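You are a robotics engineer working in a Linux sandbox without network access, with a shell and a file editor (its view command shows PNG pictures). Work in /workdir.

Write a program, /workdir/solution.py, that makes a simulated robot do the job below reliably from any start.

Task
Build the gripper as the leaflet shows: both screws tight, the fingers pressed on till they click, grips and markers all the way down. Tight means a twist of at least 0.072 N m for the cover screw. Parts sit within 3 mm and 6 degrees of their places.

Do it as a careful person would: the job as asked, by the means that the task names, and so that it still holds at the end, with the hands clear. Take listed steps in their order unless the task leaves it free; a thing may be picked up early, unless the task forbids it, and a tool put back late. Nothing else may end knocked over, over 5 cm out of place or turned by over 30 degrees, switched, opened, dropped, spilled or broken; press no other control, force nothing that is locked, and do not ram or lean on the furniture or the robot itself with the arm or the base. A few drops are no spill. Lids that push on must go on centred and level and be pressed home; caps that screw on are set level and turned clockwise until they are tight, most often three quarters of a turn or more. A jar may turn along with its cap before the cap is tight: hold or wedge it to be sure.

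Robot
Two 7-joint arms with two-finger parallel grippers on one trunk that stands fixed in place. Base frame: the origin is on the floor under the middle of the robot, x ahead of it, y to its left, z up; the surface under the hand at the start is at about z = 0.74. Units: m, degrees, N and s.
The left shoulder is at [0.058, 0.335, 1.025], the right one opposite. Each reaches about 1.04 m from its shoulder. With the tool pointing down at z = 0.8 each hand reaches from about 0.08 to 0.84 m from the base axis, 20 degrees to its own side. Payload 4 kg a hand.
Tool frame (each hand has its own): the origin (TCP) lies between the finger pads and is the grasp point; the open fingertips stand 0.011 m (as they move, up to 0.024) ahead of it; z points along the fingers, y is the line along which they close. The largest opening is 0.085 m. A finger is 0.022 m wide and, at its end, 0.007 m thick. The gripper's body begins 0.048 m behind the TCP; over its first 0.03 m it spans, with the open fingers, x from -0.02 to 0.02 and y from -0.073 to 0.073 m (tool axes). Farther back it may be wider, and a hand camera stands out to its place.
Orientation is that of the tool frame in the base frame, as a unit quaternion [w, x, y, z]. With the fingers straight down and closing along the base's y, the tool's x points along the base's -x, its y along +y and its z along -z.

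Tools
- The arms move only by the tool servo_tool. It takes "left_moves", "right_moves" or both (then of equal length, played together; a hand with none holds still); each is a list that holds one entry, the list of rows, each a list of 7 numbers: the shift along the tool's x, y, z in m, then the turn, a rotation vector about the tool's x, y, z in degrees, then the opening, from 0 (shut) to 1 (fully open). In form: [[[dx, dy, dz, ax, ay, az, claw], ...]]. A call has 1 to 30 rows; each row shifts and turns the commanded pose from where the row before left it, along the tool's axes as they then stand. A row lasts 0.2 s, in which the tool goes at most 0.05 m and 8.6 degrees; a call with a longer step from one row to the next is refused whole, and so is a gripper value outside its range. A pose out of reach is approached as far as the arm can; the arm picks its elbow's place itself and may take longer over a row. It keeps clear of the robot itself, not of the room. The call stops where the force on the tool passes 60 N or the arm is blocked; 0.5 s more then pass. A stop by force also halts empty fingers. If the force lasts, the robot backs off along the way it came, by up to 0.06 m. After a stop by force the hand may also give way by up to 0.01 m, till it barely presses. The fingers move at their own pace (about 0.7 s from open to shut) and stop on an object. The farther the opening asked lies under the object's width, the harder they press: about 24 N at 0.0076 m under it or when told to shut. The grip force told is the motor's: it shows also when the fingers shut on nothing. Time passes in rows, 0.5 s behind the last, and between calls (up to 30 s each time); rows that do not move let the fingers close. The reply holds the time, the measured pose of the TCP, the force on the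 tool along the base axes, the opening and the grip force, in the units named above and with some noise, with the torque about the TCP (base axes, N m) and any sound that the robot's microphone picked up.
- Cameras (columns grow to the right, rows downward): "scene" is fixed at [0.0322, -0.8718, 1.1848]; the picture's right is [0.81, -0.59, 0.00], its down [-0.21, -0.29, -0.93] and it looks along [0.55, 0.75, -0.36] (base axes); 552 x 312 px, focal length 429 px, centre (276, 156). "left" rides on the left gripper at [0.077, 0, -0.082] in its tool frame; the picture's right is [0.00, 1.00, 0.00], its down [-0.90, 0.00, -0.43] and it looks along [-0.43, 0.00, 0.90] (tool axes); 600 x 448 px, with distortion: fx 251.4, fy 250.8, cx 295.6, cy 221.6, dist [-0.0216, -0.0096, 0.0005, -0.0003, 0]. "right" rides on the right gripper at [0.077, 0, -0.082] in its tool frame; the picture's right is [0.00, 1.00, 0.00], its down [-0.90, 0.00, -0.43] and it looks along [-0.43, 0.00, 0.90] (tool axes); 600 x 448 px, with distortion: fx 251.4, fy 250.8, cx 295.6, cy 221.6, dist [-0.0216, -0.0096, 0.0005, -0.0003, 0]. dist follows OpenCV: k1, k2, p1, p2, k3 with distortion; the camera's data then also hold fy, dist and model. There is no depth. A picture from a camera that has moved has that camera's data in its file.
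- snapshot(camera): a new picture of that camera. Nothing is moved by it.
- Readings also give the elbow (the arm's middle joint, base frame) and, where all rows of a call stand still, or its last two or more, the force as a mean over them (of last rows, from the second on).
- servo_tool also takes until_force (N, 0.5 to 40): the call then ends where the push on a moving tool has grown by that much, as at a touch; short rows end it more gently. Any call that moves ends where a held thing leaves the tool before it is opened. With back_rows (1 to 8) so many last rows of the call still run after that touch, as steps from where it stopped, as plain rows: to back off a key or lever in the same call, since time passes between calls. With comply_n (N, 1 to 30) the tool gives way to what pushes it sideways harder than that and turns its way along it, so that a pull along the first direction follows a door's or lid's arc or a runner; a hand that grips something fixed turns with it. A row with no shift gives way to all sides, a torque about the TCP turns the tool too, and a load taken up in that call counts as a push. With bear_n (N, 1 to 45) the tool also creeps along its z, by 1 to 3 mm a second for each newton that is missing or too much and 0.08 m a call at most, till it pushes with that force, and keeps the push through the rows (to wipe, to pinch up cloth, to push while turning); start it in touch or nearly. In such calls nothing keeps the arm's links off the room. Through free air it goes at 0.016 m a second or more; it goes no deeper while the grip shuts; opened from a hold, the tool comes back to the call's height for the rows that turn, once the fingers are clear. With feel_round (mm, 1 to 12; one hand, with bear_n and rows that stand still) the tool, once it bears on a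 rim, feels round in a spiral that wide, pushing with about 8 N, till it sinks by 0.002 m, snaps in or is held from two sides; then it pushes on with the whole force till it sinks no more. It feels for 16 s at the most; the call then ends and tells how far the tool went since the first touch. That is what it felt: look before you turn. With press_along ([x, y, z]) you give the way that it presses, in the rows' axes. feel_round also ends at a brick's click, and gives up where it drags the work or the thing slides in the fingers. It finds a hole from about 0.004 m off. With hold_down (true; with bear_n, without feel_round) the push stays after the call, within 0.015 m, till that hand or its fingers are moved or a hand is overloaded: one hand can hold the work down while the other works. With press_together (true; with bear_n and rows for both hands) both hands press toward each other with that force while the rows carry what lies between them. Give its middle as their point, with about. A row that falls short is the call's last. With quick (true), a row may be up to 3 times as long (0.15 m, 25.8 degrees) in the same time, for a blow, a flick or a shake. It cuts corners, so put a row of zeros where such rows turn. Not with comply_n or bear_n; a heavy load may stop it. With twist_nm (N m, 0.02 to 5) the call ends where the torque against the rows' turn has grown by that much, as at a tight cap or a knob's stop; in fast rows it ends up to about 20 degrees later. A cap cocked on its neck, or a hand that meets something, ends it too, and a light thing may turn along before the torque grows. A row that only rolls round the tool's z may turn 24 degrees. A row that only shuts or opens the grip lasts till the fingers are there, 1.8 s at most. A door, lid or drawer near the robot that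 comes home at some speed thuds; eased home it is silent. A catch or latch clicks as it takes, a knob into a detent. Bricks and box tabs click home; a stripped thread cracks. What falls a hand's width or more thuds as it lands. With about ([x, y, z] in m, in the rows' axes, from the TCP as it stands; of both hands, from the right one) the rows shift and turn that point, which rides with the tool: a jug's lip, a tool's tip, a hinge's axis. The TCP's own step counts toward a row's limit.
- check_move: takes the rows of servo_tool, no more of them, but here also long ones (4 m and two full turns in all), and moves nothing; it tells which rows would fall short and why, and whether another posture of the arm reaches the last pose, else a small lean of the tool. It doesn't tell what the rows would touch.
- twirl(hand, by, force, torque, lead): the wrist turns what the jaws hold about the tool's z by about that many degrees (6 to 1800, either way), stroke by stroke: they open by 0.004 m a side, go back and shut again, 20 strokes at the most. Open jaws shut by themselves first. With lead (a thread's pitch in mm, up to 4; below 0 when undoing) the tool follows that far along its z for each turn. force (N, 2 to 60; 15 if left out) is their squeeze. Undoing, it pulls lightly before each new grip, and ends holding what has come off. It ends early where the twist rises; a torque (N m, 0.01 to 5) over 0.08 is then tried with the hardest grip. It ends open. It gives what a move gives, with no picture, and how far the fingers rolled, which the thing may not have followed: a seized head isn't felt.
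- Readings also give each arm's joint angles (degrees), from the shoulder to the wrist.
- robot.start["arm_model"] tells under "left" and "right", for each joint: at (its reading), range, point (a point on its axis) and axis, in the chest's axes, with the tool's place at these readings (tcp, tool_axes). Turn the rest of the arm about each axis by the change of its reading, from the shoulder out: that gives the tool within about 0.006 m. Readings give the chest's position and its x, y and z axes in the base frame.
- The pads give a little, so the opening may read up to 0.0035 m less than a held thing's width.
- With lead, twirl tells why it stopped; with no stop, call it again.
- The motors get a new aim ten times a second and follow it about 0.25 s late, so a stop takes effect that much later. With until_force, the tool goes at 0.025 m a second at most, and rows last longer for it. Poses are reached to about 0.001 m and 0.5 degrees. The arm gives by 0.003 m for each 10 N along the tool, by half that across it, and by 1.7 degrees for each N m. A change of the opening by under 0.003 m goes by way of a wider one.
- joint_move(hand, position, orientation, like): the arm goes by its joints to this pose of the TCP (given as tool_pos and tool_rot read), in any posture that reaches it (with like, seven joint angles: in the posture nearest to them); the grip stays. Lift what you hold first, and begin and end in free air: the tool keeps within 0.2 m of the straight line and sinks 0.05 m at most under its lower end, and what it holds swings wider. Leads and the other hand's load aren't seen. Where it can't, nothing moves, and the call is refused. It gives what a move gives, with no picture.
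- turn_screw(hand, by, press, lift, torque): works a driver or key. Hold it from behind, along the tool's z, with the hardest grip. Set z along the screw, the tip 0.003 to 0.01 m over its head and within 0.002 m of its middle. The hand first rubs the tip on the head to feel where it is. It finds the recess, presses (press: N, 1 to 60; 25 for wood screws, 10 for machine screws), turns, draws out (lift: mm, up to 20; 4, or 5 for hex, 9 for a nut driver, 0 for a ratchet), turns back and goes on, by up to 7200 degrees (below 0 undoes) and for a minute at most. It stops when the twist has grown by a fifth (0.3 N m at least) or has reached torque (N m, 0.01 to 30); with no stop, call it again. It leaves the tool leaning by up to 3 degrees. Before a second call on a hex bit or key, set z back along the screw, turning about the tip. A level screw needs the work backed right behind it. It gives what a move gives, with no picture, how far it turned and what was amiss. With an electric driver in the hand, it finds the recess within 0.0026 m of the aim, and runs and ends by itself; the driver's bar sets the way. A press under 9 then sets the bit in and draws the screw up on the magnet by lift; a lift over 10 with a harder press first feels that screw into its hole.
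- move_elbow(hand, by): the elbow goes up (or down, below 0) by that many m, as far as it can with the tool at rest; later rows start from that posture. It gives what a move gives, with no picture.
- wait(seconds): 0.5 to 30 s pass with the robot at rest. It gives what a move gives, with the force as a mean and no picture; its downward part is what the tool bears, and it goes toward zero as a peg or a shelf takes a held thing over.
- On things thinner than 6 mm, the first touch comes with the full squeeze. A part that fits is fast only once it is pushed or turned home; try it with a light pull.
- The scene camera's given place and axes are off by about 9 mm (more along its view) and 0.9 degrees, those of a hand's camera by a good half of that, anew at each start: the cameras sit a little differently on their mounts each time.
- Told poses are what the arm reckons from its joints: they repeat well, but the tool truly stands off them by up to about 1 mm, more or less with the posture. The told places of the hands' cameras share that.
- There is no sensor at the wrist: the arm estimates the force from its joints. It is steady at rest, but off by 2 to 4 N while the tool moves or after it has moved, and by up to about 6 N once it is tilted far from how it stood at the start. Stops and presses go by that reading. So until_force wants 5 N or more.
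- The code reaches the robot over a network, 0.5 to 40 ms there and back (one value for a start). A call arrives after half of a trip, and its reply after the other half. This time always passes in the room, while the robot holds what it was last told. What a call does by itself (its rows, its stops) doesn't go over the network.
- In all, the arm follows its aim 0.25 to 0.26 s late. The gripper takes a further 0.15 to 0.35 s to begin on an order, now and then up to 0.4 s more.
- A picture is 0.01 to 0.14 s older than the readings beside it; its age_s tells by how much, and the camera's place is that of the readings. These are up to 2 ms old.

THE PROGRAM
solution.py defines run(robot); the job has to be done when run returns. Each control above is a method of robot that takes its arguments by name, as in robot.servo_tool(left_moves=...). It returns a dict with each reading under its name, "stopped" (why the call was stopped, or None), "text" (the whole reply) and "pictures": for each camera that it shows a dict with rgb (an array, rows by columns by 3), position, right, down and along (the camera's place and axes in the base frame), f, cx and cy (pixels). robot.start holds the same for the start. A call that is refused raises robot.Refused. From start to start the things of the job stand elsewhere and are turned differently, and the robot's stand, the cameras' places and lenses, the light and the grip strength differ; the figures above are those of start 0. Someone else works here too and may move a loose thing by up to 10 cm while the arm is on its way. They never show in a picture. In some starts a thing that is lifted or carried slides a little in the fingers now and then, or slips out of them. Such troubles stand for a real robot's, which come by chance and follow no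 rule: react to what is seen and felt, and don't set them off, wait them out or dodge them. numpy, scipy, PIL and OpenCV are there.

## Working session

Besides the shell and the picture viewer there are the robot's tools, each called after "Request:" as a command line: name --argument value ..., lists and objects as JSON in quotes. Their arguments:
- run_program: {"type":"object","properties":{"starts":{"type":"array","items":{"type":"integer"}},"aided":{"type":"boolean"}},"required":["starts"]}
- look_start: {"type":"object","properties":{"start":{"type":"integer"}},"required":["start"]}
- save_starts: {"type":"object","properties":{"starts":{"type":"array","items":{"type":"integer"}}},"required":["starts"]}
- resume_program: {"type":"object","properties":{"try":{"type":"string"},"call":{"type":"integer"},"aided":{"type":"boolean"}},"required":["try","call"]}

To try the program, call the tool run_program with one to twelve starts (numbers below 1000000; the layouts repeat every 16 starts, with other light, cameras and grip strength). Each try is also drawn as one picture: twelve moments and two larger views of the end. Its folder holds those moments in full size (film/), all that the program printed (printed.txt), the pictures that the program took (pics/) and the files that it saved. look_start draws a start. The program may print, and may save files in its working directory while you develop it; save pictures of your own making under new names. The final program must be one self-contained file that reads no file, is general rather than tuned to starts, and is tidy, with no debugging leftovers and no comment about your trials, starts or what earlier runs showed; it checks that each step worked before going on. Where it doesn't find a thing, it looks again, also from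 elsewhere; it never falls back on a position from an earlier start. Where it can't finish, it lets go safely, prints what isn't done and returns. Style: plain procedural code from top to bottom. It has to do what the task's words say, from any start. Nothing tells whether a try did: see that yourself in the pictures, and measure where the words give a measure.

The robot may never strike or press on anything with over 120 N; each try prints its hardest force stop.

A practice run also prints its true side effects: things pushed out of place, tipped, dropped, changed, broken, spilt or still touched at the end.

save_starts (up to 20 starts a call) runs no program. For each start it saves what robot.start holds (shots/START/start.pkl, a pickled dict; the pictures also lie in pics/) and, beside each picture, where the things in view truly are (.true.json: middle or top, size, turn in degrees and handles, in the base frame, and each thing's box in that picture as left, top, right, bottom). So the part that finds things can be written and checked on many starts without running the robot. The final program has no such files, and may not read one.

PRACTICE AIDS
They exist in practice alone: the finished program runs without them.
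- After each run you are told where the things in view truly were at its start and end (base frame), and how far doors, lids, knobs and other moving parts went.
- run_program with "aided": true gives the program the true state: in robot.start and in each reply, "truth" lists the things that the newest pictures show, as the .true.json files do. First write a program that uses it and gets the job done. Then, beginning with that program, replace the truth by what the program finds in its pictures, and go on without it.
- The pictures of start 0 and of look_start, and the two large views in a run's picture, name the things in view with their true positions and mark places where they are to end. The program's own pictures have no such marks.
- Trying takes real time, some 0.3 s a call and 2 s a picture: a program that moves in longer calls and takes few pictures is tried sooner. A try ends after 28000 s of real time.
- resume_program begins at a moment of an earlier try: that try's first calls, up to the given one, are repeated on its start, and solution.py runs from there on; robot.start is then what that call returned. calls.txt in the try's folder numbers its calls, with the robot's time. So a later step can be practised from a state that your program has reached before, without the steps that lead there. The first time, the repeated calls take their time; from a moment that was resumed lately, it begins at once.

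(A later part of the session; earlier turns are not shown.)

```bash
cd /workdir; cat src/a_geom.py src/b_motion.py
```

```text
"""Builds the data gripper of the leaflet, guided by the two hand cameras."""
import functools
import itertools

import cv2
import numpy as np
from scipy import ndimage, spatial
from scipy.spatial.transform import Rotation

MM = 0.001
HANDS = ("left", "right")
FULL_WIDTH = 0.0853
TOOTH = 4.712 * MM
UP = np.array([0.0, 0.0, 1.0])
BENCH = np.array([[0.24, -0.62], [1.0, 0.52]])
CELL = 0.004
world = {}


class Trouble(Exception):
    """A step did not work; the caller may try it again."""


# ---------------------------------------------------------------- poses

def pose(rot=None, at=(0, 0, 0)):
    T = np.eye(4)
    T[:3, :3] = np.eye(3) if rot is None else rot
    T[:3, 3] = at
    return T


def shift(x=0.0, y=0.0, z=0.0):
    return pose(None, (x, y, z))


def turn(axis, degrees):
    return twist(np.r_[0, 0, 0, np.eye(3)["xyz".index(axis)] * np.radians(degrees)])


def twist(d):
    return pose(cv2.Rodrigues(np.asarray(d[3:], float))[0], d[:3])


def untwist(T):
    return np.r_[T[:3, 3], Rotation.from_matrix(T[:3, :3]).as_rotvec()]


def inv(T):
    return pose(T[:3, :3].T, -T[:3, :3].T @ T[:3, 3])


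def moved(T, points):
    return np.asarray(points) @ T[:3, :3].T + T[:3, 3]


def squared(axes):
    """The rotation matrix nearest to three rounded axes."""
    return Rotation.from_matrix(np.array(axes).T).as_matrix()


def told_camera(picture):
    return pose(squared([picture["right"], picture["down"], picture["along"]]), picture["position"])


def angle(A, B):
    """Degrees between the orientations of two poses."""
    return np.degrees(np.arccos(np.clip((np.sum(A[:3, :3] * B[:3, :3]) - 1) / 2, -1, 1)))


def lean(A, B=np.eye(4)):
    """Degrees between the z axes of two poses."""
    return np.degrees(np.arccos(np.clip(A[:3, 2] @ B[:3, 2], -1, 1)))


def heading(T):
    return np.degrees(np.arctan2(T[1, 0], T[0, 0]))


def norm(v):
    return np.linalg.norm(v, axis=-1)


def unit(v):
    return v / (norm(v)[..., None] + 1e-12)


DOWN = turn("y", 180)


def tool_down(at, yaw=0.0, tilt=0.0):
    """Fingers down at a point. At yaw 0 the camera is on the robot's side; tilt points the fingers away from it."""
    return shift(*at) @ turn("z", yaw) @ turn("y", -tilt) @ DOWN


# ---------------------------------------------------------------- the arms

def setup(robot):
    start = robot.start
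    chest = pose(np.array(start["chest axes"]).T, start["chest position"])
    world.update(robot=robot, reading=start, arm={}, aim={}, claw={}, told_mount={}, mount={}, held={},
                 shapes=make_shapes(), things=[], built=[], last_seen={}, doubts=[], snaps=0, table=0.739)
    world["shapes"]["shell"] = world["shapes"]["housing"]
    for hand in HANDS:
        told = start["arm_model"][hand]
        tcp = chest @ pose(squared(told["tool_axes"]), told["tcp"])
        world["arm"][hand] = dict(at=np.array(told["at"]), range=np.array(told["range"]), tcp=tcp,
                                  point=moved(chest, told["point"]), axis=unit(told["axis"] @ chest[:3, :3].T))
        world["told_mount"][hand] = world["mount"][hand] = inv(tcp) @ told_camera(start["pictures"][hand])
        world["aim"][hand], world["claw"][hand], world["held"][hand] = tool(hand), 1.0, None


def act(control, **args):
    try:
        world["reading"] = getattr(world["robot"], control)(**args)
    except world["robot"].Refused as refusal:
        raise Trouble("the robot refused a call: " + str(refusal))
    world["snaps"] += any(line.startswith("heard") and "snap" in line for line in world["reading"]["text"].split("\n"))
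    return world["reading"]


def tool(hand):
    w, x, y, z = world["reading"][hand + "_tool_rot"]
    return pose(Rotation.from_quat([x, y, z, w]).as_matrix(), world["reading"][hand + "_tool_pos"])


def joints(hand):
    return np.array(world["reading"][hand + "_joint angles"], float)


def width(hand):
    return world["reading"][hand + "_gripper_width"]


def shoulder(hand):
    return world["arm"][hand]["point"][1]


def other(hand):
    return HANDS[1 - HANDS.index(hand)]


def forward(hand, q):
    """The tool's pose at these joint angles, and the joints' axes and points."""
    arm, T, axes, points = world["arm"][hand], np.eye(4), [], []
    for point, axis, change in zip(arm["point"], arm["axis"], np.radians(q - arm["at"])):
        axes.append(T[:3, :3] @ axis)
        points.append(T[:3, :3] @ point + T[:3, 3])
        rot = cv2.Rodrigues(axis * change)[0]
        T = T @ pose(rot, point - rot @ point)
    return T @ arm["tcp"], np.array(axes), np.array(points)


def follow(hand, q, path):
    """Predicts the joint angles at the end of a path, and rates how awkward it is (inf: out of reach)."""
    low, high = world["arm"][hand]["range"].T
    awkward = 0.0
    for goal in path + path[-1:] * 2:
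        T, axes, points = forward(hand, q)
        jacobian = np.r_[np.cross(axes, T[:3, 3] - points).T, axes.T]
        error = np.r_[goal[:3, 3] - T[:3, 3], cv2.Rodrigues(goal[:3, :3] @ T[:3, :3].T)[0].ravel()]
        for _ in range(2):
            step = np.degrees(jacobian.T @ np.linalg.solve(jacobian @ jacobian.T + 1e-4 * np.eye(6), error))
            free = (q + step > low) & (q + step < high)
            if free.all():
                break
            jacobian = jacobian * free
        q = np.clip(q + step, low, high)
        if norm(error[:3]) > 0.08 or q[3] < 8 or abs(q[2]) > 110:
            return q, np.inf
        margin = min((q - low).min(), (high - q).min())
        awkward = max(awkward, max(0, 12 - margin) / 6 + max(0, 36 - q[3]) ** 2 / 100 + max(0, abs(q[2]) - 55) / 20)
    return q, awkward if norm(error[:3]) < 0.003 and norm(error[3:]) < 0.02 else np.inf


def between(A, B, step=0.04, degrees=8.0):
    d = untwist(inv(A) @ B)
    n = int(max(1, np.ceil(norm(d[:3]) / step), np.ceil(np.degrees(norm(d[3:])) / degrees)))
    return [A @ twist(d * k / n) for k in range(1, n + 1)]


def swing(A, B, extra):
    """A straight way from A to B that turns about the vertical, by extra degrees more than it has to."""
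    rot = B[:3, :3] @ A[:3, :3].T
    spin = np.degrees(np.arctan2(rot[1, 0] - rot[0, 1], rot[0, 0] + rot[1, 1]))
    rest = untwist(inv(A) @ turn("z", -spin) @ B) * [0, 0, 0, 1, 1, 1]
    spin += extra
    n = int(max(1, np.ceil(norm(B[:3, 3] - A[:3, 3]) / 0.045), np.ceil((abs(spin) + np.degrees(norm(rest))) / 8.4)))
    return [pose((turn("z", spin * k / n) @ A @ twist(rest * k / n))[:3, :3], A[:3, 3] + (B[:3, 3] - A[:3, 3]) * k / n)
            for k in range(1, n + 1)]


def play(hand, path, opening=None, still=0, **options):
    """Sends a hand along a list of poses, with one opening for all or one for each. Returns why it stopped short, or None."""
    poses = [world["aim"][hand]] + path
    poses += poses[-1:] * still
    claws = np.broadcast_to(world["claw"][hand] if opening is None else np.clip(np.divide(opening, FULL_WIDTH), 0, 1), len(poses) - 1)
    rows = [[*(untwist(inv(A) @ B) * np.repeat([1, 180 / np.pi], 3)).round(9).tolist(), float(claw)]
            for A, B, claw in zip(poses, poses[1:], claws)]
    world["claw"][hand], why = claws[-1], None
    for k in range(0, len(rows), 30):
        reply = act("servo_tool", **{hand + "_moves": [rows[k:k + 30]]}, **options)
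        why = reply["stopped"] or ("out of reach" if "out of reach" in reply["text"] else None)
        world["aim"][hand] = tool(hand) if why or "bear_n" in options else poses[min(k + 30, len(rows))]
        load = world["held"][hand]
        if load and width(hand) < load["wide"] - 0.004:
            world["held"][hand], world["last_seen"][load["kind"]] = None, tool(hand) @ load["in_hand"]
            raise Trouble("the " + load["kind"] + " slipped out of the fingers")
        if why:
            break
    return why


def trust_reading(hand, share, turning=True):
    """Moves the remembered aim by a share of the way to where the tool is read to be."""
    off = untwist(inv(world["aim"][hand]) @ tool(hand))
    if norm(off[:3]) > 2 * MM or np.degrees(norm(off[3:])) > 1:
        share, turning = 1.0, True
    world["aim"][hand] = world["aim"][hand] @ twist(off * share * np.repeat([1, turning], 3))


def move(hand, goal, opening=None, step=0.04, **options):
    return play(hand, between(world["aim"][hand], goal, step), opening, **options)


def settle(hand, goal, within=0.25 * MM):
    """Goes to a pose nearby and corrects what the joints' friction leaves of the way."""
    why = move(hand, goal, step=0.015, still=1)
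    for _ in range(5):
        if why or norm(tool(hand)[:3, 3] - goal[:3, 3]) < within:
            break
        trust_reading(hand, 0.6, turning=False)
        why = move(hand, goal, still=1)
    return why


def raised(T, z):
    return shift(z=max(0.0, z - T[2, 3])) @ T


def brushing(hand, path, mate):
    """Rates how near a hand and its load come on a way to the leaflet, or to the other hand at the pose mate."""
    points, load = hand_shape(width(hand) + 0.01)["corners"][::5], world["held"][hand]
    if load:
        points = np.r_[points, moved(load["in_hand"], shape(load)["corners"][::3])]
    swept, room = np.concatenate([moved(T, points) for T in path[::-2]]), 0.03
    tall = [(shape(thing), thing["pose"], 0.0) for thing in loose("leaflet")]
    for model, T, margin in tall + [(hand_shape(width(other(hand))), mate, 0.01)] * (mate is not None):
        near = moved(inv(T), swept)
        near = near[((near > model["corners"].min(0) - 0.04) & (near < model["corners"].max(0) + 0.04)).all(1)]
        if len(near):
            room = min(room, distance(model["hull"], near).min() - margin)
    return crowding(room, 0.02)


def route(hand, goal, z, mate=None):
    """The cost and the poses of the handiest way up to a height, across, and down to a goal."""
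    start = world["aim"][hand]
    A, B = raised(start, z), raised(goal, z)
    rise = between(start, A) if A[2, 3] > start[2, 3] + MM else []
    sink = between(B, goal) if B[2, 3] > goal[2, 3] + MM else []
    best = np.inf, None
    for extra in (0, 360, -360):
        path = rise + swing(A, B, extra) + sink
        if len(path) / 40 < best[0] and len(path) < len(rise + sink) + 52:
            cost = len(path) / 40 + follow(hand, joints(hand), path)[1]
            if cost < best[0]:
                best = cheapest([best, (cost + brushing(hand, path[len(rise):], mate), path)])
    return best


def raise_elbow(hand, sunk=30):
    """Brings an elbow that has sunk to one side back over the arm."""
    if abs(joints(hand)[2]) > sunk:
        act("move_elbow", hand=hand, by=0.2)
        world["aim"][hand] = tool(hand)


def travel(hand, goal, z, opening=None):
    path = route(hand, goal, z, tool(other(hand)))[1]
    if path is None:
        raise Trouble("the arm cannot get there")
    why = play(hand, path, opening, still=1)
    if why:
        raise Trouble("the arm was stopped on its way: " + why)
    trust_reading(hand, 0.5)


def bearing(hand, at):
    """The direction from a shoulder to a point, in degrees."""
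    return np.degrees(np.arctan2(at[1] - shoulder(hand)[1], at[0] - shoulder(hand)[0]))


def handiest(hand, goals, z):
    """Of several (cost, pose) options, the pose that is cheapest together with the way to it."""
    best = np.inf, None
    for cost, goal in sorted(goals, key=lambda option: option[0]):
        if cost < best[0]:
            best = cheapest([best, (cost + route(hand, goal, z, tool(other(hand)))[0], goal)])
    if best[1] is None:
        raise Trouble("the arm cannot get there")
    return best[1]


def park(hand):
    at = shoulder(hand) * [0, 1.3, 0] + [0.45, 0, 1.02]
    if norm(tool(hand)[:3, 3] - at) > 0.02:
        travel(hand, handiest(hand, [(0.3 * (yaw < 90), tool_down(at, yaw)) for yaw in range(-45, 270, 45)], 1.0), 1.0)
    raise_elbow(hand)
```

```bash
cd /workdir; cat src/c_shapes.py src/d_vision.py
```

```text
# ---------------------------------------------------------------- shapes: convex solids, given in mm

def rect(x0, x1, y0, y1):
    return np.array([[x0, y0], [x1, y0], [x1, y1], [x0, y1]], float)


def disc(radius, x=0.0, corners=24):
    a = np.arange(corners) * 2 * np.pi / corners
    return np.c_[x + radius * np.cos(a), radius * np.sin(a)]


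def ring(outline, z):
    return np.c_[outline, np.full(len(outline), z)] * MM


def prism(outline, z0, z1, top=None):
    return np.r_[ring(outline, z0), ring(outline if top is None else top, z1)]


def box(x0, x1, y0, y1, z0, z1):
    return prism(rect(x0, x1, y0, y1), z0, z1)


def capped(x0, x1, y0, y1, z0, z1, c):
    """A box whose top edges are chamfered."""
    return [box(x0, x1, y0, y1, z0, z1 - c), prism(rect(x0, x1, y0, y1), z1 - c, z1, rect(x0 + c, x1 - c, y0 + c, y1 - c))]


def around(solids, times=2):
    """The solids, repeated evenly round the z axis."""
    return [moved(turn("z", 360 * k / times), solid) for k in range(times) for solid in solids]


def normal(polygon):
    spokes = polygon - polygon.mean(-2, keepdims=True)
    return unit(np.cross(spokes, np.roll(spokes, -1, -2)).sum(-2) * 1e9)


def planes_of(solid):
    """Outward normals and offsets of a solid's sides, bottom and top."""
    n = len(solid) // 2
    i, j = np.arange(n), (np.arange(n) + 1) % n
    sides, ends = solid[np.c_[i, j, n + j, n + i]], solid.reshape(2, n, 3)
    normals, middles = np.r_[normal(sides), normal(ends)], np.r_[sides.mean(1), ends.mean(1)]
    normals *= np.sign(np.sum(normals * (middles - solid.mean(0)), 1))[:, None]
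    return np.c_[normals, np.sum(normals * middles, 1)]


def hull_of(solids):
    planes = [planes_of(solid) for solid in solids]
    return np.concatenate(planes), np.cumsum([0] + [len(p) for p in planes[:-1]])


def distance(hull, points):
    """About how far the points are outside a hull; below 0 inside."""
    planes, starts = hull
    return np.maximum.reduceat(points @ planes[:, :3].T - planes[:, 3], starts, 1).min(1)


def gap(A, T, B, far=0.03):
    """About the least distance, up to far, between shape B and shape A at pose T in B's axes."""
    least = far
    for points, other_shape in ((moved(T, A["corners"]), B), (moved(inv(T), B["corners"]), A)):
        corners = other_shape["corners"]
        points = points[((points > corners.min(0) - far) & (points < corners.max(0) + far)).all(1)]
        if len(points):
            least = min(least, distance(other_shape["hull"], points).min())
    return least


def hidden(hull, points, eye):
    planes, starts = hull
    rate = (eye - points) @ planes[:, :3].T
    t = (planes[:, 3] - points @ planes[:, :3].T) / np.where(np.abs(rate) < 1e-12, 1e-12, rate)
    enter = np.maximum.reduceat(np.where(rate < 0, t, 0), starts, 1).clip(min=0)
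    leave = np.minimum.reduceat(np.where(rate >= 0, t, 1), starts, 1).clip(max=1)
    return (enter < leave).any(1)


def probes_in(solids, hull):
    """A dozen points spread through a shape's inside, the first of them in its bulk."""
    corners = np.concatenate(solids)
    points = np.stack(np.meshgrid(*np.linspace(corners.min(0), corners.max(0), 21).T), -1).reshape(-1, 3)
    depth = -distance(hull, points)
    chosen = [points[depth.argmax()]]
    points = points[depth >= min(2.5 * MM, 0.4 * depth.max())]
    while len(chosen) < 12:
        chosen.append(points[norm(points[:, None] - chosen).min(1).argmax()])
    return np.array(chosen)


def shape_of(solids, drawings=(), step=1.0):
    """Points along the edges of joined solids and of outlines drawn on them, with what it takes to see them."""
    hull, edges = hull_of(solids), []
    for solid in solids:
        n, faces = len(solid) // 2, planes_of(solid)[:, :3]
        for i in range(n):
            j = (i + 1) % n
            edges += [(solid[i], solid[j], faces[i], faces[n]), (solid[n + i], solid[n + j], faces[i], faces[n + 1]),
                      (solid[i], solid[n + i], faces[i], faces[(i - 1) % n])]
    creases = len(edges)
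    for outline in drawings:
        edges += [(a, b, normal(outline), normal(outline)) for a, b in zip(outline, np.roll(outline, -1, 0))]
    a, b, face, mate = map(np.array, zip(*edges))
    counts = np.maximum(1, np.round(norm(b - a) / (step * MM))).astype(int)
    k = np.repeat(np.arange(len(edges)), counts)
    points = a[k] + (b - a)[k] * np.concatenate([(np.arange(c) + 0.5) / c for c in counts])[:, None]
    along, face, mate, drawn = unit(b - a)[k], face[k], mate[k], k >= creases
    turns = (np.arange(48) + 0.5) * 2 * np.pi / 48
    spokes = face[:, None] * np.cos(turns)[:, None] + np.cross(along, face)[:, None] * np.sin(turns)[:, None]
    inside = np.stack([distance(hull, points + 0.1 * MM * spokes[:, s]) < 1e-9 for s in range(48)], 1)
    share, rounded = inside.mean(1), (np.sum(face * mate, 1) > 0.9) & ~drawn
    keep = np.flatnonzero(drawn | (rounded & (share < 0.55)) | ((np.abs(share - 0.5) > 0.05) & (share < 0.95)))
    keep = np.sort(keep[np.unique(np.round(np.c_[points / MM, np.abs(along)][keep] * 20), axis=0, return_index=True)[1]])
    skin = points + 0.03 * MM * unit((spokes * ~inside[:, :, None]).sum(1))
    return dict(solids=solids, hull=hull, corners=np.concatenate(solids), points=points[keep], along=along[keep],
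                skin=skin[keep], face=face[keep], mate=mate[keep], rounded=rounded[keep], probes=probes_in(solids, hull))


def only(shape, keep):
    return dict(shape, **{key: shape[key][keep] for key in ("points", "along", "skin", "face", "mate", "rounded")})


def merged(pieces):
    """One shape made of several (shape, pose) pieces."""
    solids = [moved(T, solid) for shape, T in pieces for solid in shape["solids"]]
    whole = dict(solids=solids, hull=hull_of(solids), corners=np.concatenate(solids), probes=pieces[0][0]["probes"])
    whole["rounded"] = np.concatenate([shape["rounded"] for shape, _ in pieces])
    for key in ("points", "skin", "along", "face", "mate"):
        whole[key] = np.concatenate([shape[key] @ T[:3, :3].T + T[:3, 3] * (key in ("points", "skin")) for shape, T in pieces])
    return whole


def make_shapes():
    """Every part stands on z = 0. A rack's origin is under its post, a finger's in its socket."""
    holes = lambda radius, z: around([ring(disc(radius, 60), z)])
    cog = prism(np.array([[8, -1.6], [11.8, -0.45], [11.8, 0.45], [8, 1.6]]), 0.5, 8.6)
    tooth = np.array([[-1.84, -12.5], [1.84, -12.5], [0.63, -9.2], [-0.63, -9.2]])
    page = turn("y", -60)
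    rod = lambda x0, x1, r0, r1: moved(shift(z=0.0105) @ turn("y", 94), prism(disc(r0, corners=16), x0, x1, disc(r1, corners=16)))
    return dict(
        leaflet=dict(shape_of([prism(np.array([[0, 0], [195, 0], [153, 265]]), -210, 210)[:, [0, 2, 1]]],
                              [moved(page, ring(rect(22.5, 78.5, -195, -57.5), 0.1))], 4),
                     probes=moved(page, ring([(v, u) for v in (32, 69) for u in (-126, -66, -186, -96, -156)], 0))),
        screwdriver=dict(shape_of([rod(-101, -58, 13, 15.5), rod(-58, -9, 15.5, 10.5), rod(-9, 101, 3, 3)], step=2),
                         probes=ring([(x, y) for x in (-55, -15, -93, -35, -75) for y in (-5, 5)], 14)),
        block=shape_of([box(-40, 40, -15.75, 15.75, 0.5, 14.5)], step=1.5),
        housing=shape_of([box(-71, 71, -29, 29, 0.5, 7.8)] + around([
            box(20.6, 71, -29, 29, 7.8, 42.1), box(45.2, 71, -29, 29, 42.1, 52.5), box(21.5, 45.2, 19.3, 29, 42.1, 52.5),
            box(21.5, 45.2, -29, -19.3, 42.1, 52.5), box(-12.3, 12.3, 11.6, 13, 7.8, 14)]), holes(2.6, 52.5), 1.5),
        cover=shape_of([box(-16.1, 16.1, -6.5, 6.5, 0.5, 7.8)] + around([
            box(-71, 71, 6.5, 29, 0.5, 7.8), box(48.1, 71, -6.5, 6.5, 0.5, 7.8)]), holes(2.7, 7.8), 1.5),
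        servo=shape_of([box(-20, 20, -11, 11, 0.5, 32.1), prism(disc(4.9), 32.1, 33.8), prism(disc(3), 33.8, 43),
                        prism(disc(3), 43, 44, disc(2))]),
        pinion=shape_of([prism(disc(8.6, corners=28), 0.5, 9.9)] + around([moved(turn("z", 90), cog)], 14),
                        [ring(disc(3), 9.9)]),
        rack=shape_of([box(-7.7, 63.7, -18.9, -12.5, 0.5, 9.8), box(-7.7, 8, -12.5, 7.2, 0.5, 9.8),
                       *capped(-6, 6, -6, 6, 9.8, 19.4, 1), *capped(-4.55, 4.55, -4.55, 4.55, 19.4, 33.5, 1.2),
                       *[prism(tooth + [10.14 + k * TOOTH / MM, 0], 0.5, 9.8) for k in range(12)]]),
        screw=shape_of([prism(disc(2), 0.3, 15.7), prism(disc(4.3), 15.7, 19.3), prism(disc(4.3), 19.3, 20, disc(3.6))]),
        finger=shape_of([box(-8.55, 8.55, -8.5, 8.5, 0, 13.7), prism(rect(-8.55, 8.55, -8.5, 8.5), 13.7, 36, rect(-4, 8.55, -8.5, 8.5)),
                         *capped(-1.8, 6.26, -6, 6, 36, 54, 1.2), box(-30, -8.55, -7, 7, 9.2, 13.6),
                         box(-24.6, -17.6, -3.5, 3.5, 13.6, 22)]),
        grip=shape_of(capped(-8, 8, -10, 10, 0, 23.9, 2)),
        marker=shape_of([box(-9, 9, -9, 9, 0, 18.1)], [ring(rect(-7.16, 7.16, -7.16, 7.16), 18.1),
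                        ring(rect(-5.17, -2.97, -5.17, 5.17), 18.1), ring(rect(-1.09, 5.17, -5.17, 5.17), 18.1)]))


# ---------------------------------------------------------------- the robot's own hand, in the tool frame

def fingertip(opening):
    """How far the fingertips stand ahead of the TCP."""
    return np.sqrt(0.0575 ** 2 - (opening / 2 - 0.0057) ** 2) - 0.033


def link(half_width, y0, z0, y1, z1, radius):
    """A flat bar between two pivots of the fingers' linkage."""
    ahead = unit(np.array([y1 - y0, z1 - z0])) * radius
    aside = ahead[::-1] * [1, -1]
    outline = np.array([[y0, z0] - ahead - aside, [y1, z1] + ahead - aside, [y1, z1] + ahead + aside, [y0, z0] - ahead + aside])
    return prism(outline, -half_width, half_width)[:, [2, 0, 1]]


def hand_solids(opening, grown=0.0):
    """Both pads first, then the rest of the fingers, the body and the camera."""
    y, tip, g = opening / 2 / MM, fingertip(opening) / MM, grown
    crank = np.arcsin((y - 5.7) / 57.5) - np.arcsin(37 / 57.5)
    elbow = 30.6 + 31.5 * np.cos(crank) + 3.8 * np.sin(crank), -83.5 - 31.5 * np.sin(crank) - 3.8 * np.cos(crank)
    pad = box(-11 - g, 11 + g, y - g, y + 7.5 + g, tip - 37.5, tip + g)
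    back = prism(rect(-8 - g, 8 + g, y + 1, y + 15 + g), tip - 46, tip - 9 + g, rect(-7.5 - g, 7.5 + g, y + 1, y + 12 + g))
    linkage = [link(13.5 + g, y + 7.5, tip - 44.5, y + 25.5, tip - 51, 6.5 + g), link(13.5 + g, y + 25.5, tip - 51, *elbow, 6 + g),
               link(19.5 + g, 13.2, -77.5, y + 7.5, tip - 44.5, 6 + g)]
    return around([pad]) + around([back] + linkage) + [box(-30 - g, 30 + g, -40, 40, -140, -57 + g), box(-62, 40, -45, 45, -220, -100)]


def hand_shape(opening):
    """The hand with its camera and wrist, for keeping clear of things."""
    return outside_of_hand(round(min(opening, FULL_WIDTH) / MM * 2) / 2 * MM)


@functools.lru_cache(None)
def outside_of_hand(opening):
    solids, points = hand_solids(opening) + [box(30, 102, -24, 24, -135, -70), box(-48, 48, -48, 48, -340, -220)], []
    for solid in solids:
        low, high = solid[:4], solid[4:]
        for a, b in ((low, high), (low, np.roll(low, 1, 0)), (high, np.roll(high, 1, 0)), (high, np.roll(high, 2, 0))):
            steps = np.linspace(0, 1, int(norm(b - a).max() / (0.005 if len(points) < 8 else 0.016)) + 2)
            points.append((a + (b - a) * steps[:, None, None]).reshape(-1, 3))
    return dict(solids=solids, hull=hull_of(solids), corners=np.unique(np.round(np.concatenate(points), 6), axis=0))


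def pads_shape(opening):
    """The two pads as the hand's own camera sees them: dark faces, cut corners and a light strip on the side."""
    y, tip = opening / 2 / MM, fingertip(opening) / MM
    outline = np.array([[10.9, -37.4], [10.9, -3.4], [7.5, 0], [-7.5, 0], [-10.9, -3.4], [-10.9, -37.4]]) + [0, tip]
    pad = prism(outline, y + 0.15, y + 6.83)[:, [0, 2, 1]]
    strip = ring(rect(y + 1.57, y + 6.83, tip - 37.4, tip - 3.4), 10.9)[:, [2, 0, 1]]
    shape = shape_of([pad, pad * [1, -1, 1]], [strip, strip * [1, -1, 1]], step=0.7)
    return only(shape, (shape["points"][:, 0] < 10.8 * MM) | (np.abs(shape["points"][:, 1]) > (y + 0.2) * MM))

# ---------------------------------------------------------------- seeing

def look(hand):
    picture = dict(world["robot"].snapshot(camera=hand)["pictures"][hand])
    picture.update(hand=hand, opening=width(hand), load=world["held"][hand], tool=told_camera(picture) @ inv(world["told_mount"][hand]))
    return picture


def camera(picture):
    return picture["tool"] @ world["mount"][picture["hand"]]


def pixels(picture, seen):
    """Where points, given in the camera's axes, fall in the picture."""
    x, y = (seen[..., k] / seen[..., 2].clip(min=0.01) for k in (0, 1))
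    k1, k2, p1, p2, k3 = picture.get("dist", [0] * 5)
    r2 = np.minimum(x * x + y * y, 3)
    scale = 1 + k1 * r2 + k2 * r2 ** 2 + k3 * r2 ** 3
    u, v = x * scale + 2 * p1 * x * y + p2 * (r2 + 2 * x * x), y * scale + p1 * (r2 + 2 * y * y) + 2 * p2 * x * y
    return np.stack([picture["f"] * u + picture["cx"], picture.get("fy", picture["f"]) * v + picture["cy"]], -1) - 0.5


def project(picture, points):
    return pixels(picture, moved(inv(camera(picture)), points))


def rays(picture, uv):
    """The lines of sight of these pixels, in the camera's axes."""
    lens = np.array([[picture["f"], 0, picture["cx"]], [0, picture.get("fy", picture["f"]), picture["cy"]], [0, 0, 1]])
    xy = cv2.undistortPoints(np.reshape(uv, (-1, 1, 2)) + 0.5, lens, np.array(picture.get("dist", [0.0] * 5)))[:, 0]
    return np.c_[xy, np.ones(len(xy))]


def on_level(picture, uv, z):
    """The points at height z that these pixels show."""
    C = camera(picture)
    sight = rays(picture, uv) @ C[:3, :3].T
    return C[:3, 3] + sight * ((z - C[2, 3]) / sight[:, 2].clip(max=-0.05))[:, None]


def in_frame(picture, uv, border=4):
    return ((uv > border) & (uv < np.array(picture["rgb"].shape[1::-1]) - 1 - border)).all(-1)


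def smooth(picture):
    if "smooth" not in picture:
        picture["smooth"] = cv2.GaussianBlur(picture["rgb"].astype(np.float32), (0, 0), 0.6)
    return picture["smooth"]


def sample(image, uv):
    uv = uv.astype(np.float32)
    return cv2.remap(image, uv[..., 0], uv[..., 1], cv2.INTER_CUBIC, borderMode=cv2.BORDER_REPLICATE)


def own_hand(picture):
    """The hand as something that hides the view: its hull and pose."""
    if "hull" not in picture:
        picture["hull"] = hull_of(hand_solids(picture["opening"], grown=0.8)[:-1])
    return picture["hull"], picture["tool"]


def edges_in_view(picture, shape, T, screens=()):
    """Indices of the shape's edge points that the picture shows. Screens are (hull, pose) pairs that may hide them."""
    C = camera(picture)
    eye = moved(inv(T), C[:3, 3])
    sight = eye - shape["points"]
    outline = (np.sum(sight * shape["face"], 1) > 0) != (np.sum(sight * shape["mate"], 1) > 0)
    k = np.flatnonzero((outline | ~shape["rounded"]) & in_frame(picture, project(picture, moved(T, shape["points"]))))
    for hull, S in [(shape["hull"], T), *screens]:
        if len(k):
            k = k[~hidden(hull, moved(inv(S) @ T, shape["skin"][k]), moved(inv(S), C[:3, 3]))]
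    return k


def edge_offsets(picture, uv, across, reach):
    """For each point, how far across its edge the picture's nearest clear edge lies, and how strong that is."""
    s = np.arange(-reach - 1.5, reach + 1.51, 0.25)
    line = uv[:, None] + across[:, None] * s[:, None]
    profile = sum(sample(smooth(picture), line + across[:, None, ::-1] * [k, -k]) for k in (-1, 0, 1)) / 3
    slope, s = norm(profile[:, 4:] - profile[:, :-4]) / (profile[:, 2:-2].mean(2) / 255 + 0.25), s[2:-2]
    peak = (slope[:, 2:-2] >= slope[:, 1:-3]) & (slope[:, 2:-2] >= slope[:, 3:-1])
    merit = peak * np.sqrt(slope[:, 2:-2]) * np.exp(-0.5 * (s[2:-2] / (0.7 * reach)) ** 2)
    k, row = merit.argmax(1) + 2, np.arange(len(uv))
    a, b, c = slope[row, k - 2], slope[row, k], slope[row, k + 2]
    return s[k] + np.clip(0.25 * (a - c) / np.minimum(a - 2 * b + c, -1e-6), -0.25, 0.25), b * (merit.max(1) > 0)


def evidence(picture, shape, T, k, reach):
    """What the picture says about a small motion of the shape in its own axes: normal equations and edge support."""
    if len(k) < 4:
        return np.zeros((6, 6)), np.zeros(6), np.zeros(0)
    M, points = inv(camera(picture)) @ T, shape["points"][k]
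    uv = pixels(picture, moved(M, points))
    rates = np.stack([pixels(picture, moved(M, points + 1e-5 * axis)) - uv for axis in np.eye(3)], 1) / 1e-5
    along = np.sum(rates * shape["along"][k][:, :, None], 1)
    across = unit(along)[:, ::-1] * [1, -1]
    offset, strength = edge_offsets(picture, uv, across, reach)
    gain = np.sum(rates * across[:, None], 2)
    jacobian = np.c_[gain, np.cross(points, gain)]
    clear = np.clip((strength - 5) / 15, 0, 1)
    weight = clear * np.clip(norm(along) * MM / 2, 0, 1) / (1 + (offset / (0.3 * reach)) ** 2) / 0.6 ** 2
    return jacobian.T @ (jacobian * weight[:, None]), jacobian.T @ (weight * offset), clear * (np.abs(offset) < 0.8)


def adjoint(T):
    """Takes a small motion from a pose's own axes into those that the pose is given in."""
    rot, A = T[:3, :3], np.zeros((6, 6))
    A[:3, :3] = A[3:, 3:] = rot
    A[:3, 3:] = np.cross(T[:3, 3], rot.T).T
    return A


def belief(mm, degrees, axes=np.eye(4)):
    """The information matrix of a pose that is known to within so many mm and degrees along given axes."""
    A = adjoint(inv(axes))
    return A.T @ np.diag(1 / np.r_[np.broadcast_to(mm, 3) * MM, np.radians(np.broadcast_to(degrees, 3))] ** 2) @ A


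def loosened(H, b, slack):
    """Normal equations after allowing for an error that all their measurements share."""
    gain = np.eye(6) - H @ np.linalg.inv(H + slack)
    return gain @ H, gain @ b


def fit(shape, T, views, expected, sureness, reaches=(3, 2, 1.5, 1.2)):
    """Fits a shape's pose to (picture, screens) views and an expected pose. Returns it and the share of edges found."""
    for n, reach in enumerate(reaches):
        if n % 2 == 0:
            shown = [edges_in_view(picture, shape, T, screens) for picture, screens in views]
        H, b, support = sureness.copy(), sureness @ untwist(inv(T) @ expected), []
        for (picture, _), k in zip(views, shown):
            more_H, more_b, found = evidence(picture, shape, T, k, reach)
            more_H, more_b = loosened(more_H, more_b, belief(0.12, 0.2))
            H, b, support = H + more_H, b + more_b, [*support, *found]
        T = T @ twist(np.linalg.solve(H, b))
    return T, np.sum(support) / (len(support) + 5)


def edge_maps(picture):
    """For eight directions, how clearly an edge runs across that direction at or beside each pixel."""
    if "edges" not in picture:
        image = smooth(picture)
        du, dv = (cv2.Sobel(image, cv2.CV_32F, k, 1 - k) / 8 / (image.mean(2, keepdims=True) / 255 + 0.25) for k in (1, 0))
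        slopes = np.array([norm(du * np.cos(a) + dv * np.sin(a)) for a in np.arange(8, dtype=np.float32) * np.pi / 8])
        clear = np.clip(slopes - 1.3 * np.roll(slopes, 4, 0) - 2, 0, None)
        picture["edges"] = np.array([cv2.GaussianBlur(cv2.dilate(c / (c + 12), np.ones((3, 3))), (0, 0), 0.8) for c in clear])
    return picture["edges"]


def slide(picture, shape, T, screens, span):
    """Slides a shape's edges over the picture, by up to span pixels. Returns the best match and its shift in pixels."""
    k = edges_in_view(picture, shape, T, screens)
    if len(k) < 8:
        return 0.0, np.zeros(2)
    k = k[::1 + len(k) // 150]
    uv = project(picture, moved(T, shape["points"][k]))
    along = project(picture, moved(T, shape["points"][k] + 1e-4 * shape["along"][k])) - uv
    direction = np.round(np.arctan2(along[:, 0], -along[:, 1]) * 8 / np.pi).astype(int) % 8
    maps, steps = edge_maps(picture), np.arange(-span, span + 1)
    u, v = (np.clip(np.round(uv[:, [n]]).astype(int) + steps, 0, maps.shape[2 - n] - 1) for n in (0, 1))
    match = maps[direction[:, None, None], v[:, :, None], u[:, None, :]].sum(0) / (len(k) + 5)
    return match.max(), steps[list(np.unravel_index(match.argmax(), match.shape))][::-1]


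def calibrate(hand, pictures):
    """Finds where a hand's camera really sits, from its open pads in the mean of several pictures."""
    told = world["mount"][hand] = world["told_mount"][hand]
    mean = {key: pictures[0][key] for key in ("f", "fy", "cx", "cy", "dist", "hand") if key in pictures[0]}
    mean.update(rgb=np.mean([picture["rgb"] for picture in pictures], 0), tool=np.eye(4))
    opening = pictures[0]["opening"]
    pads, linkage, sight = pads_shape(opening), hull_of(hand_solids(opening, 0.5)[2:-1]), moved(inv(told), [0, 0, 0])
    results = []
    for depth in np.arange(-12, 13, 3) * MM:
        T = shift(*told[:3, :3] @ unit(sight) * depth)
        step = slide(mean, pads, T, [(linkage, T)], 28)[1]
        T = shift(*told[:3, :2] @ step * (sight[2] + depth) / mean["f"]) @ T
        for reaches in ((4, 3, 2), (2, 1.5, 1.2, 1.2)):
            T, support = fit(pads, T, [(mean, [(linkage, T)])], np.eye(4), belief(6, 0.35, told), reaches)
        results.append((support, T))
    support, T = max(results, key=lambda result: result[0])
    if support < 0.55:
        raise Trouble("the " + hand + " camera does not show the fingers clearly")
    world["mount"][hand] = inv(T) @ told
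    return support
```

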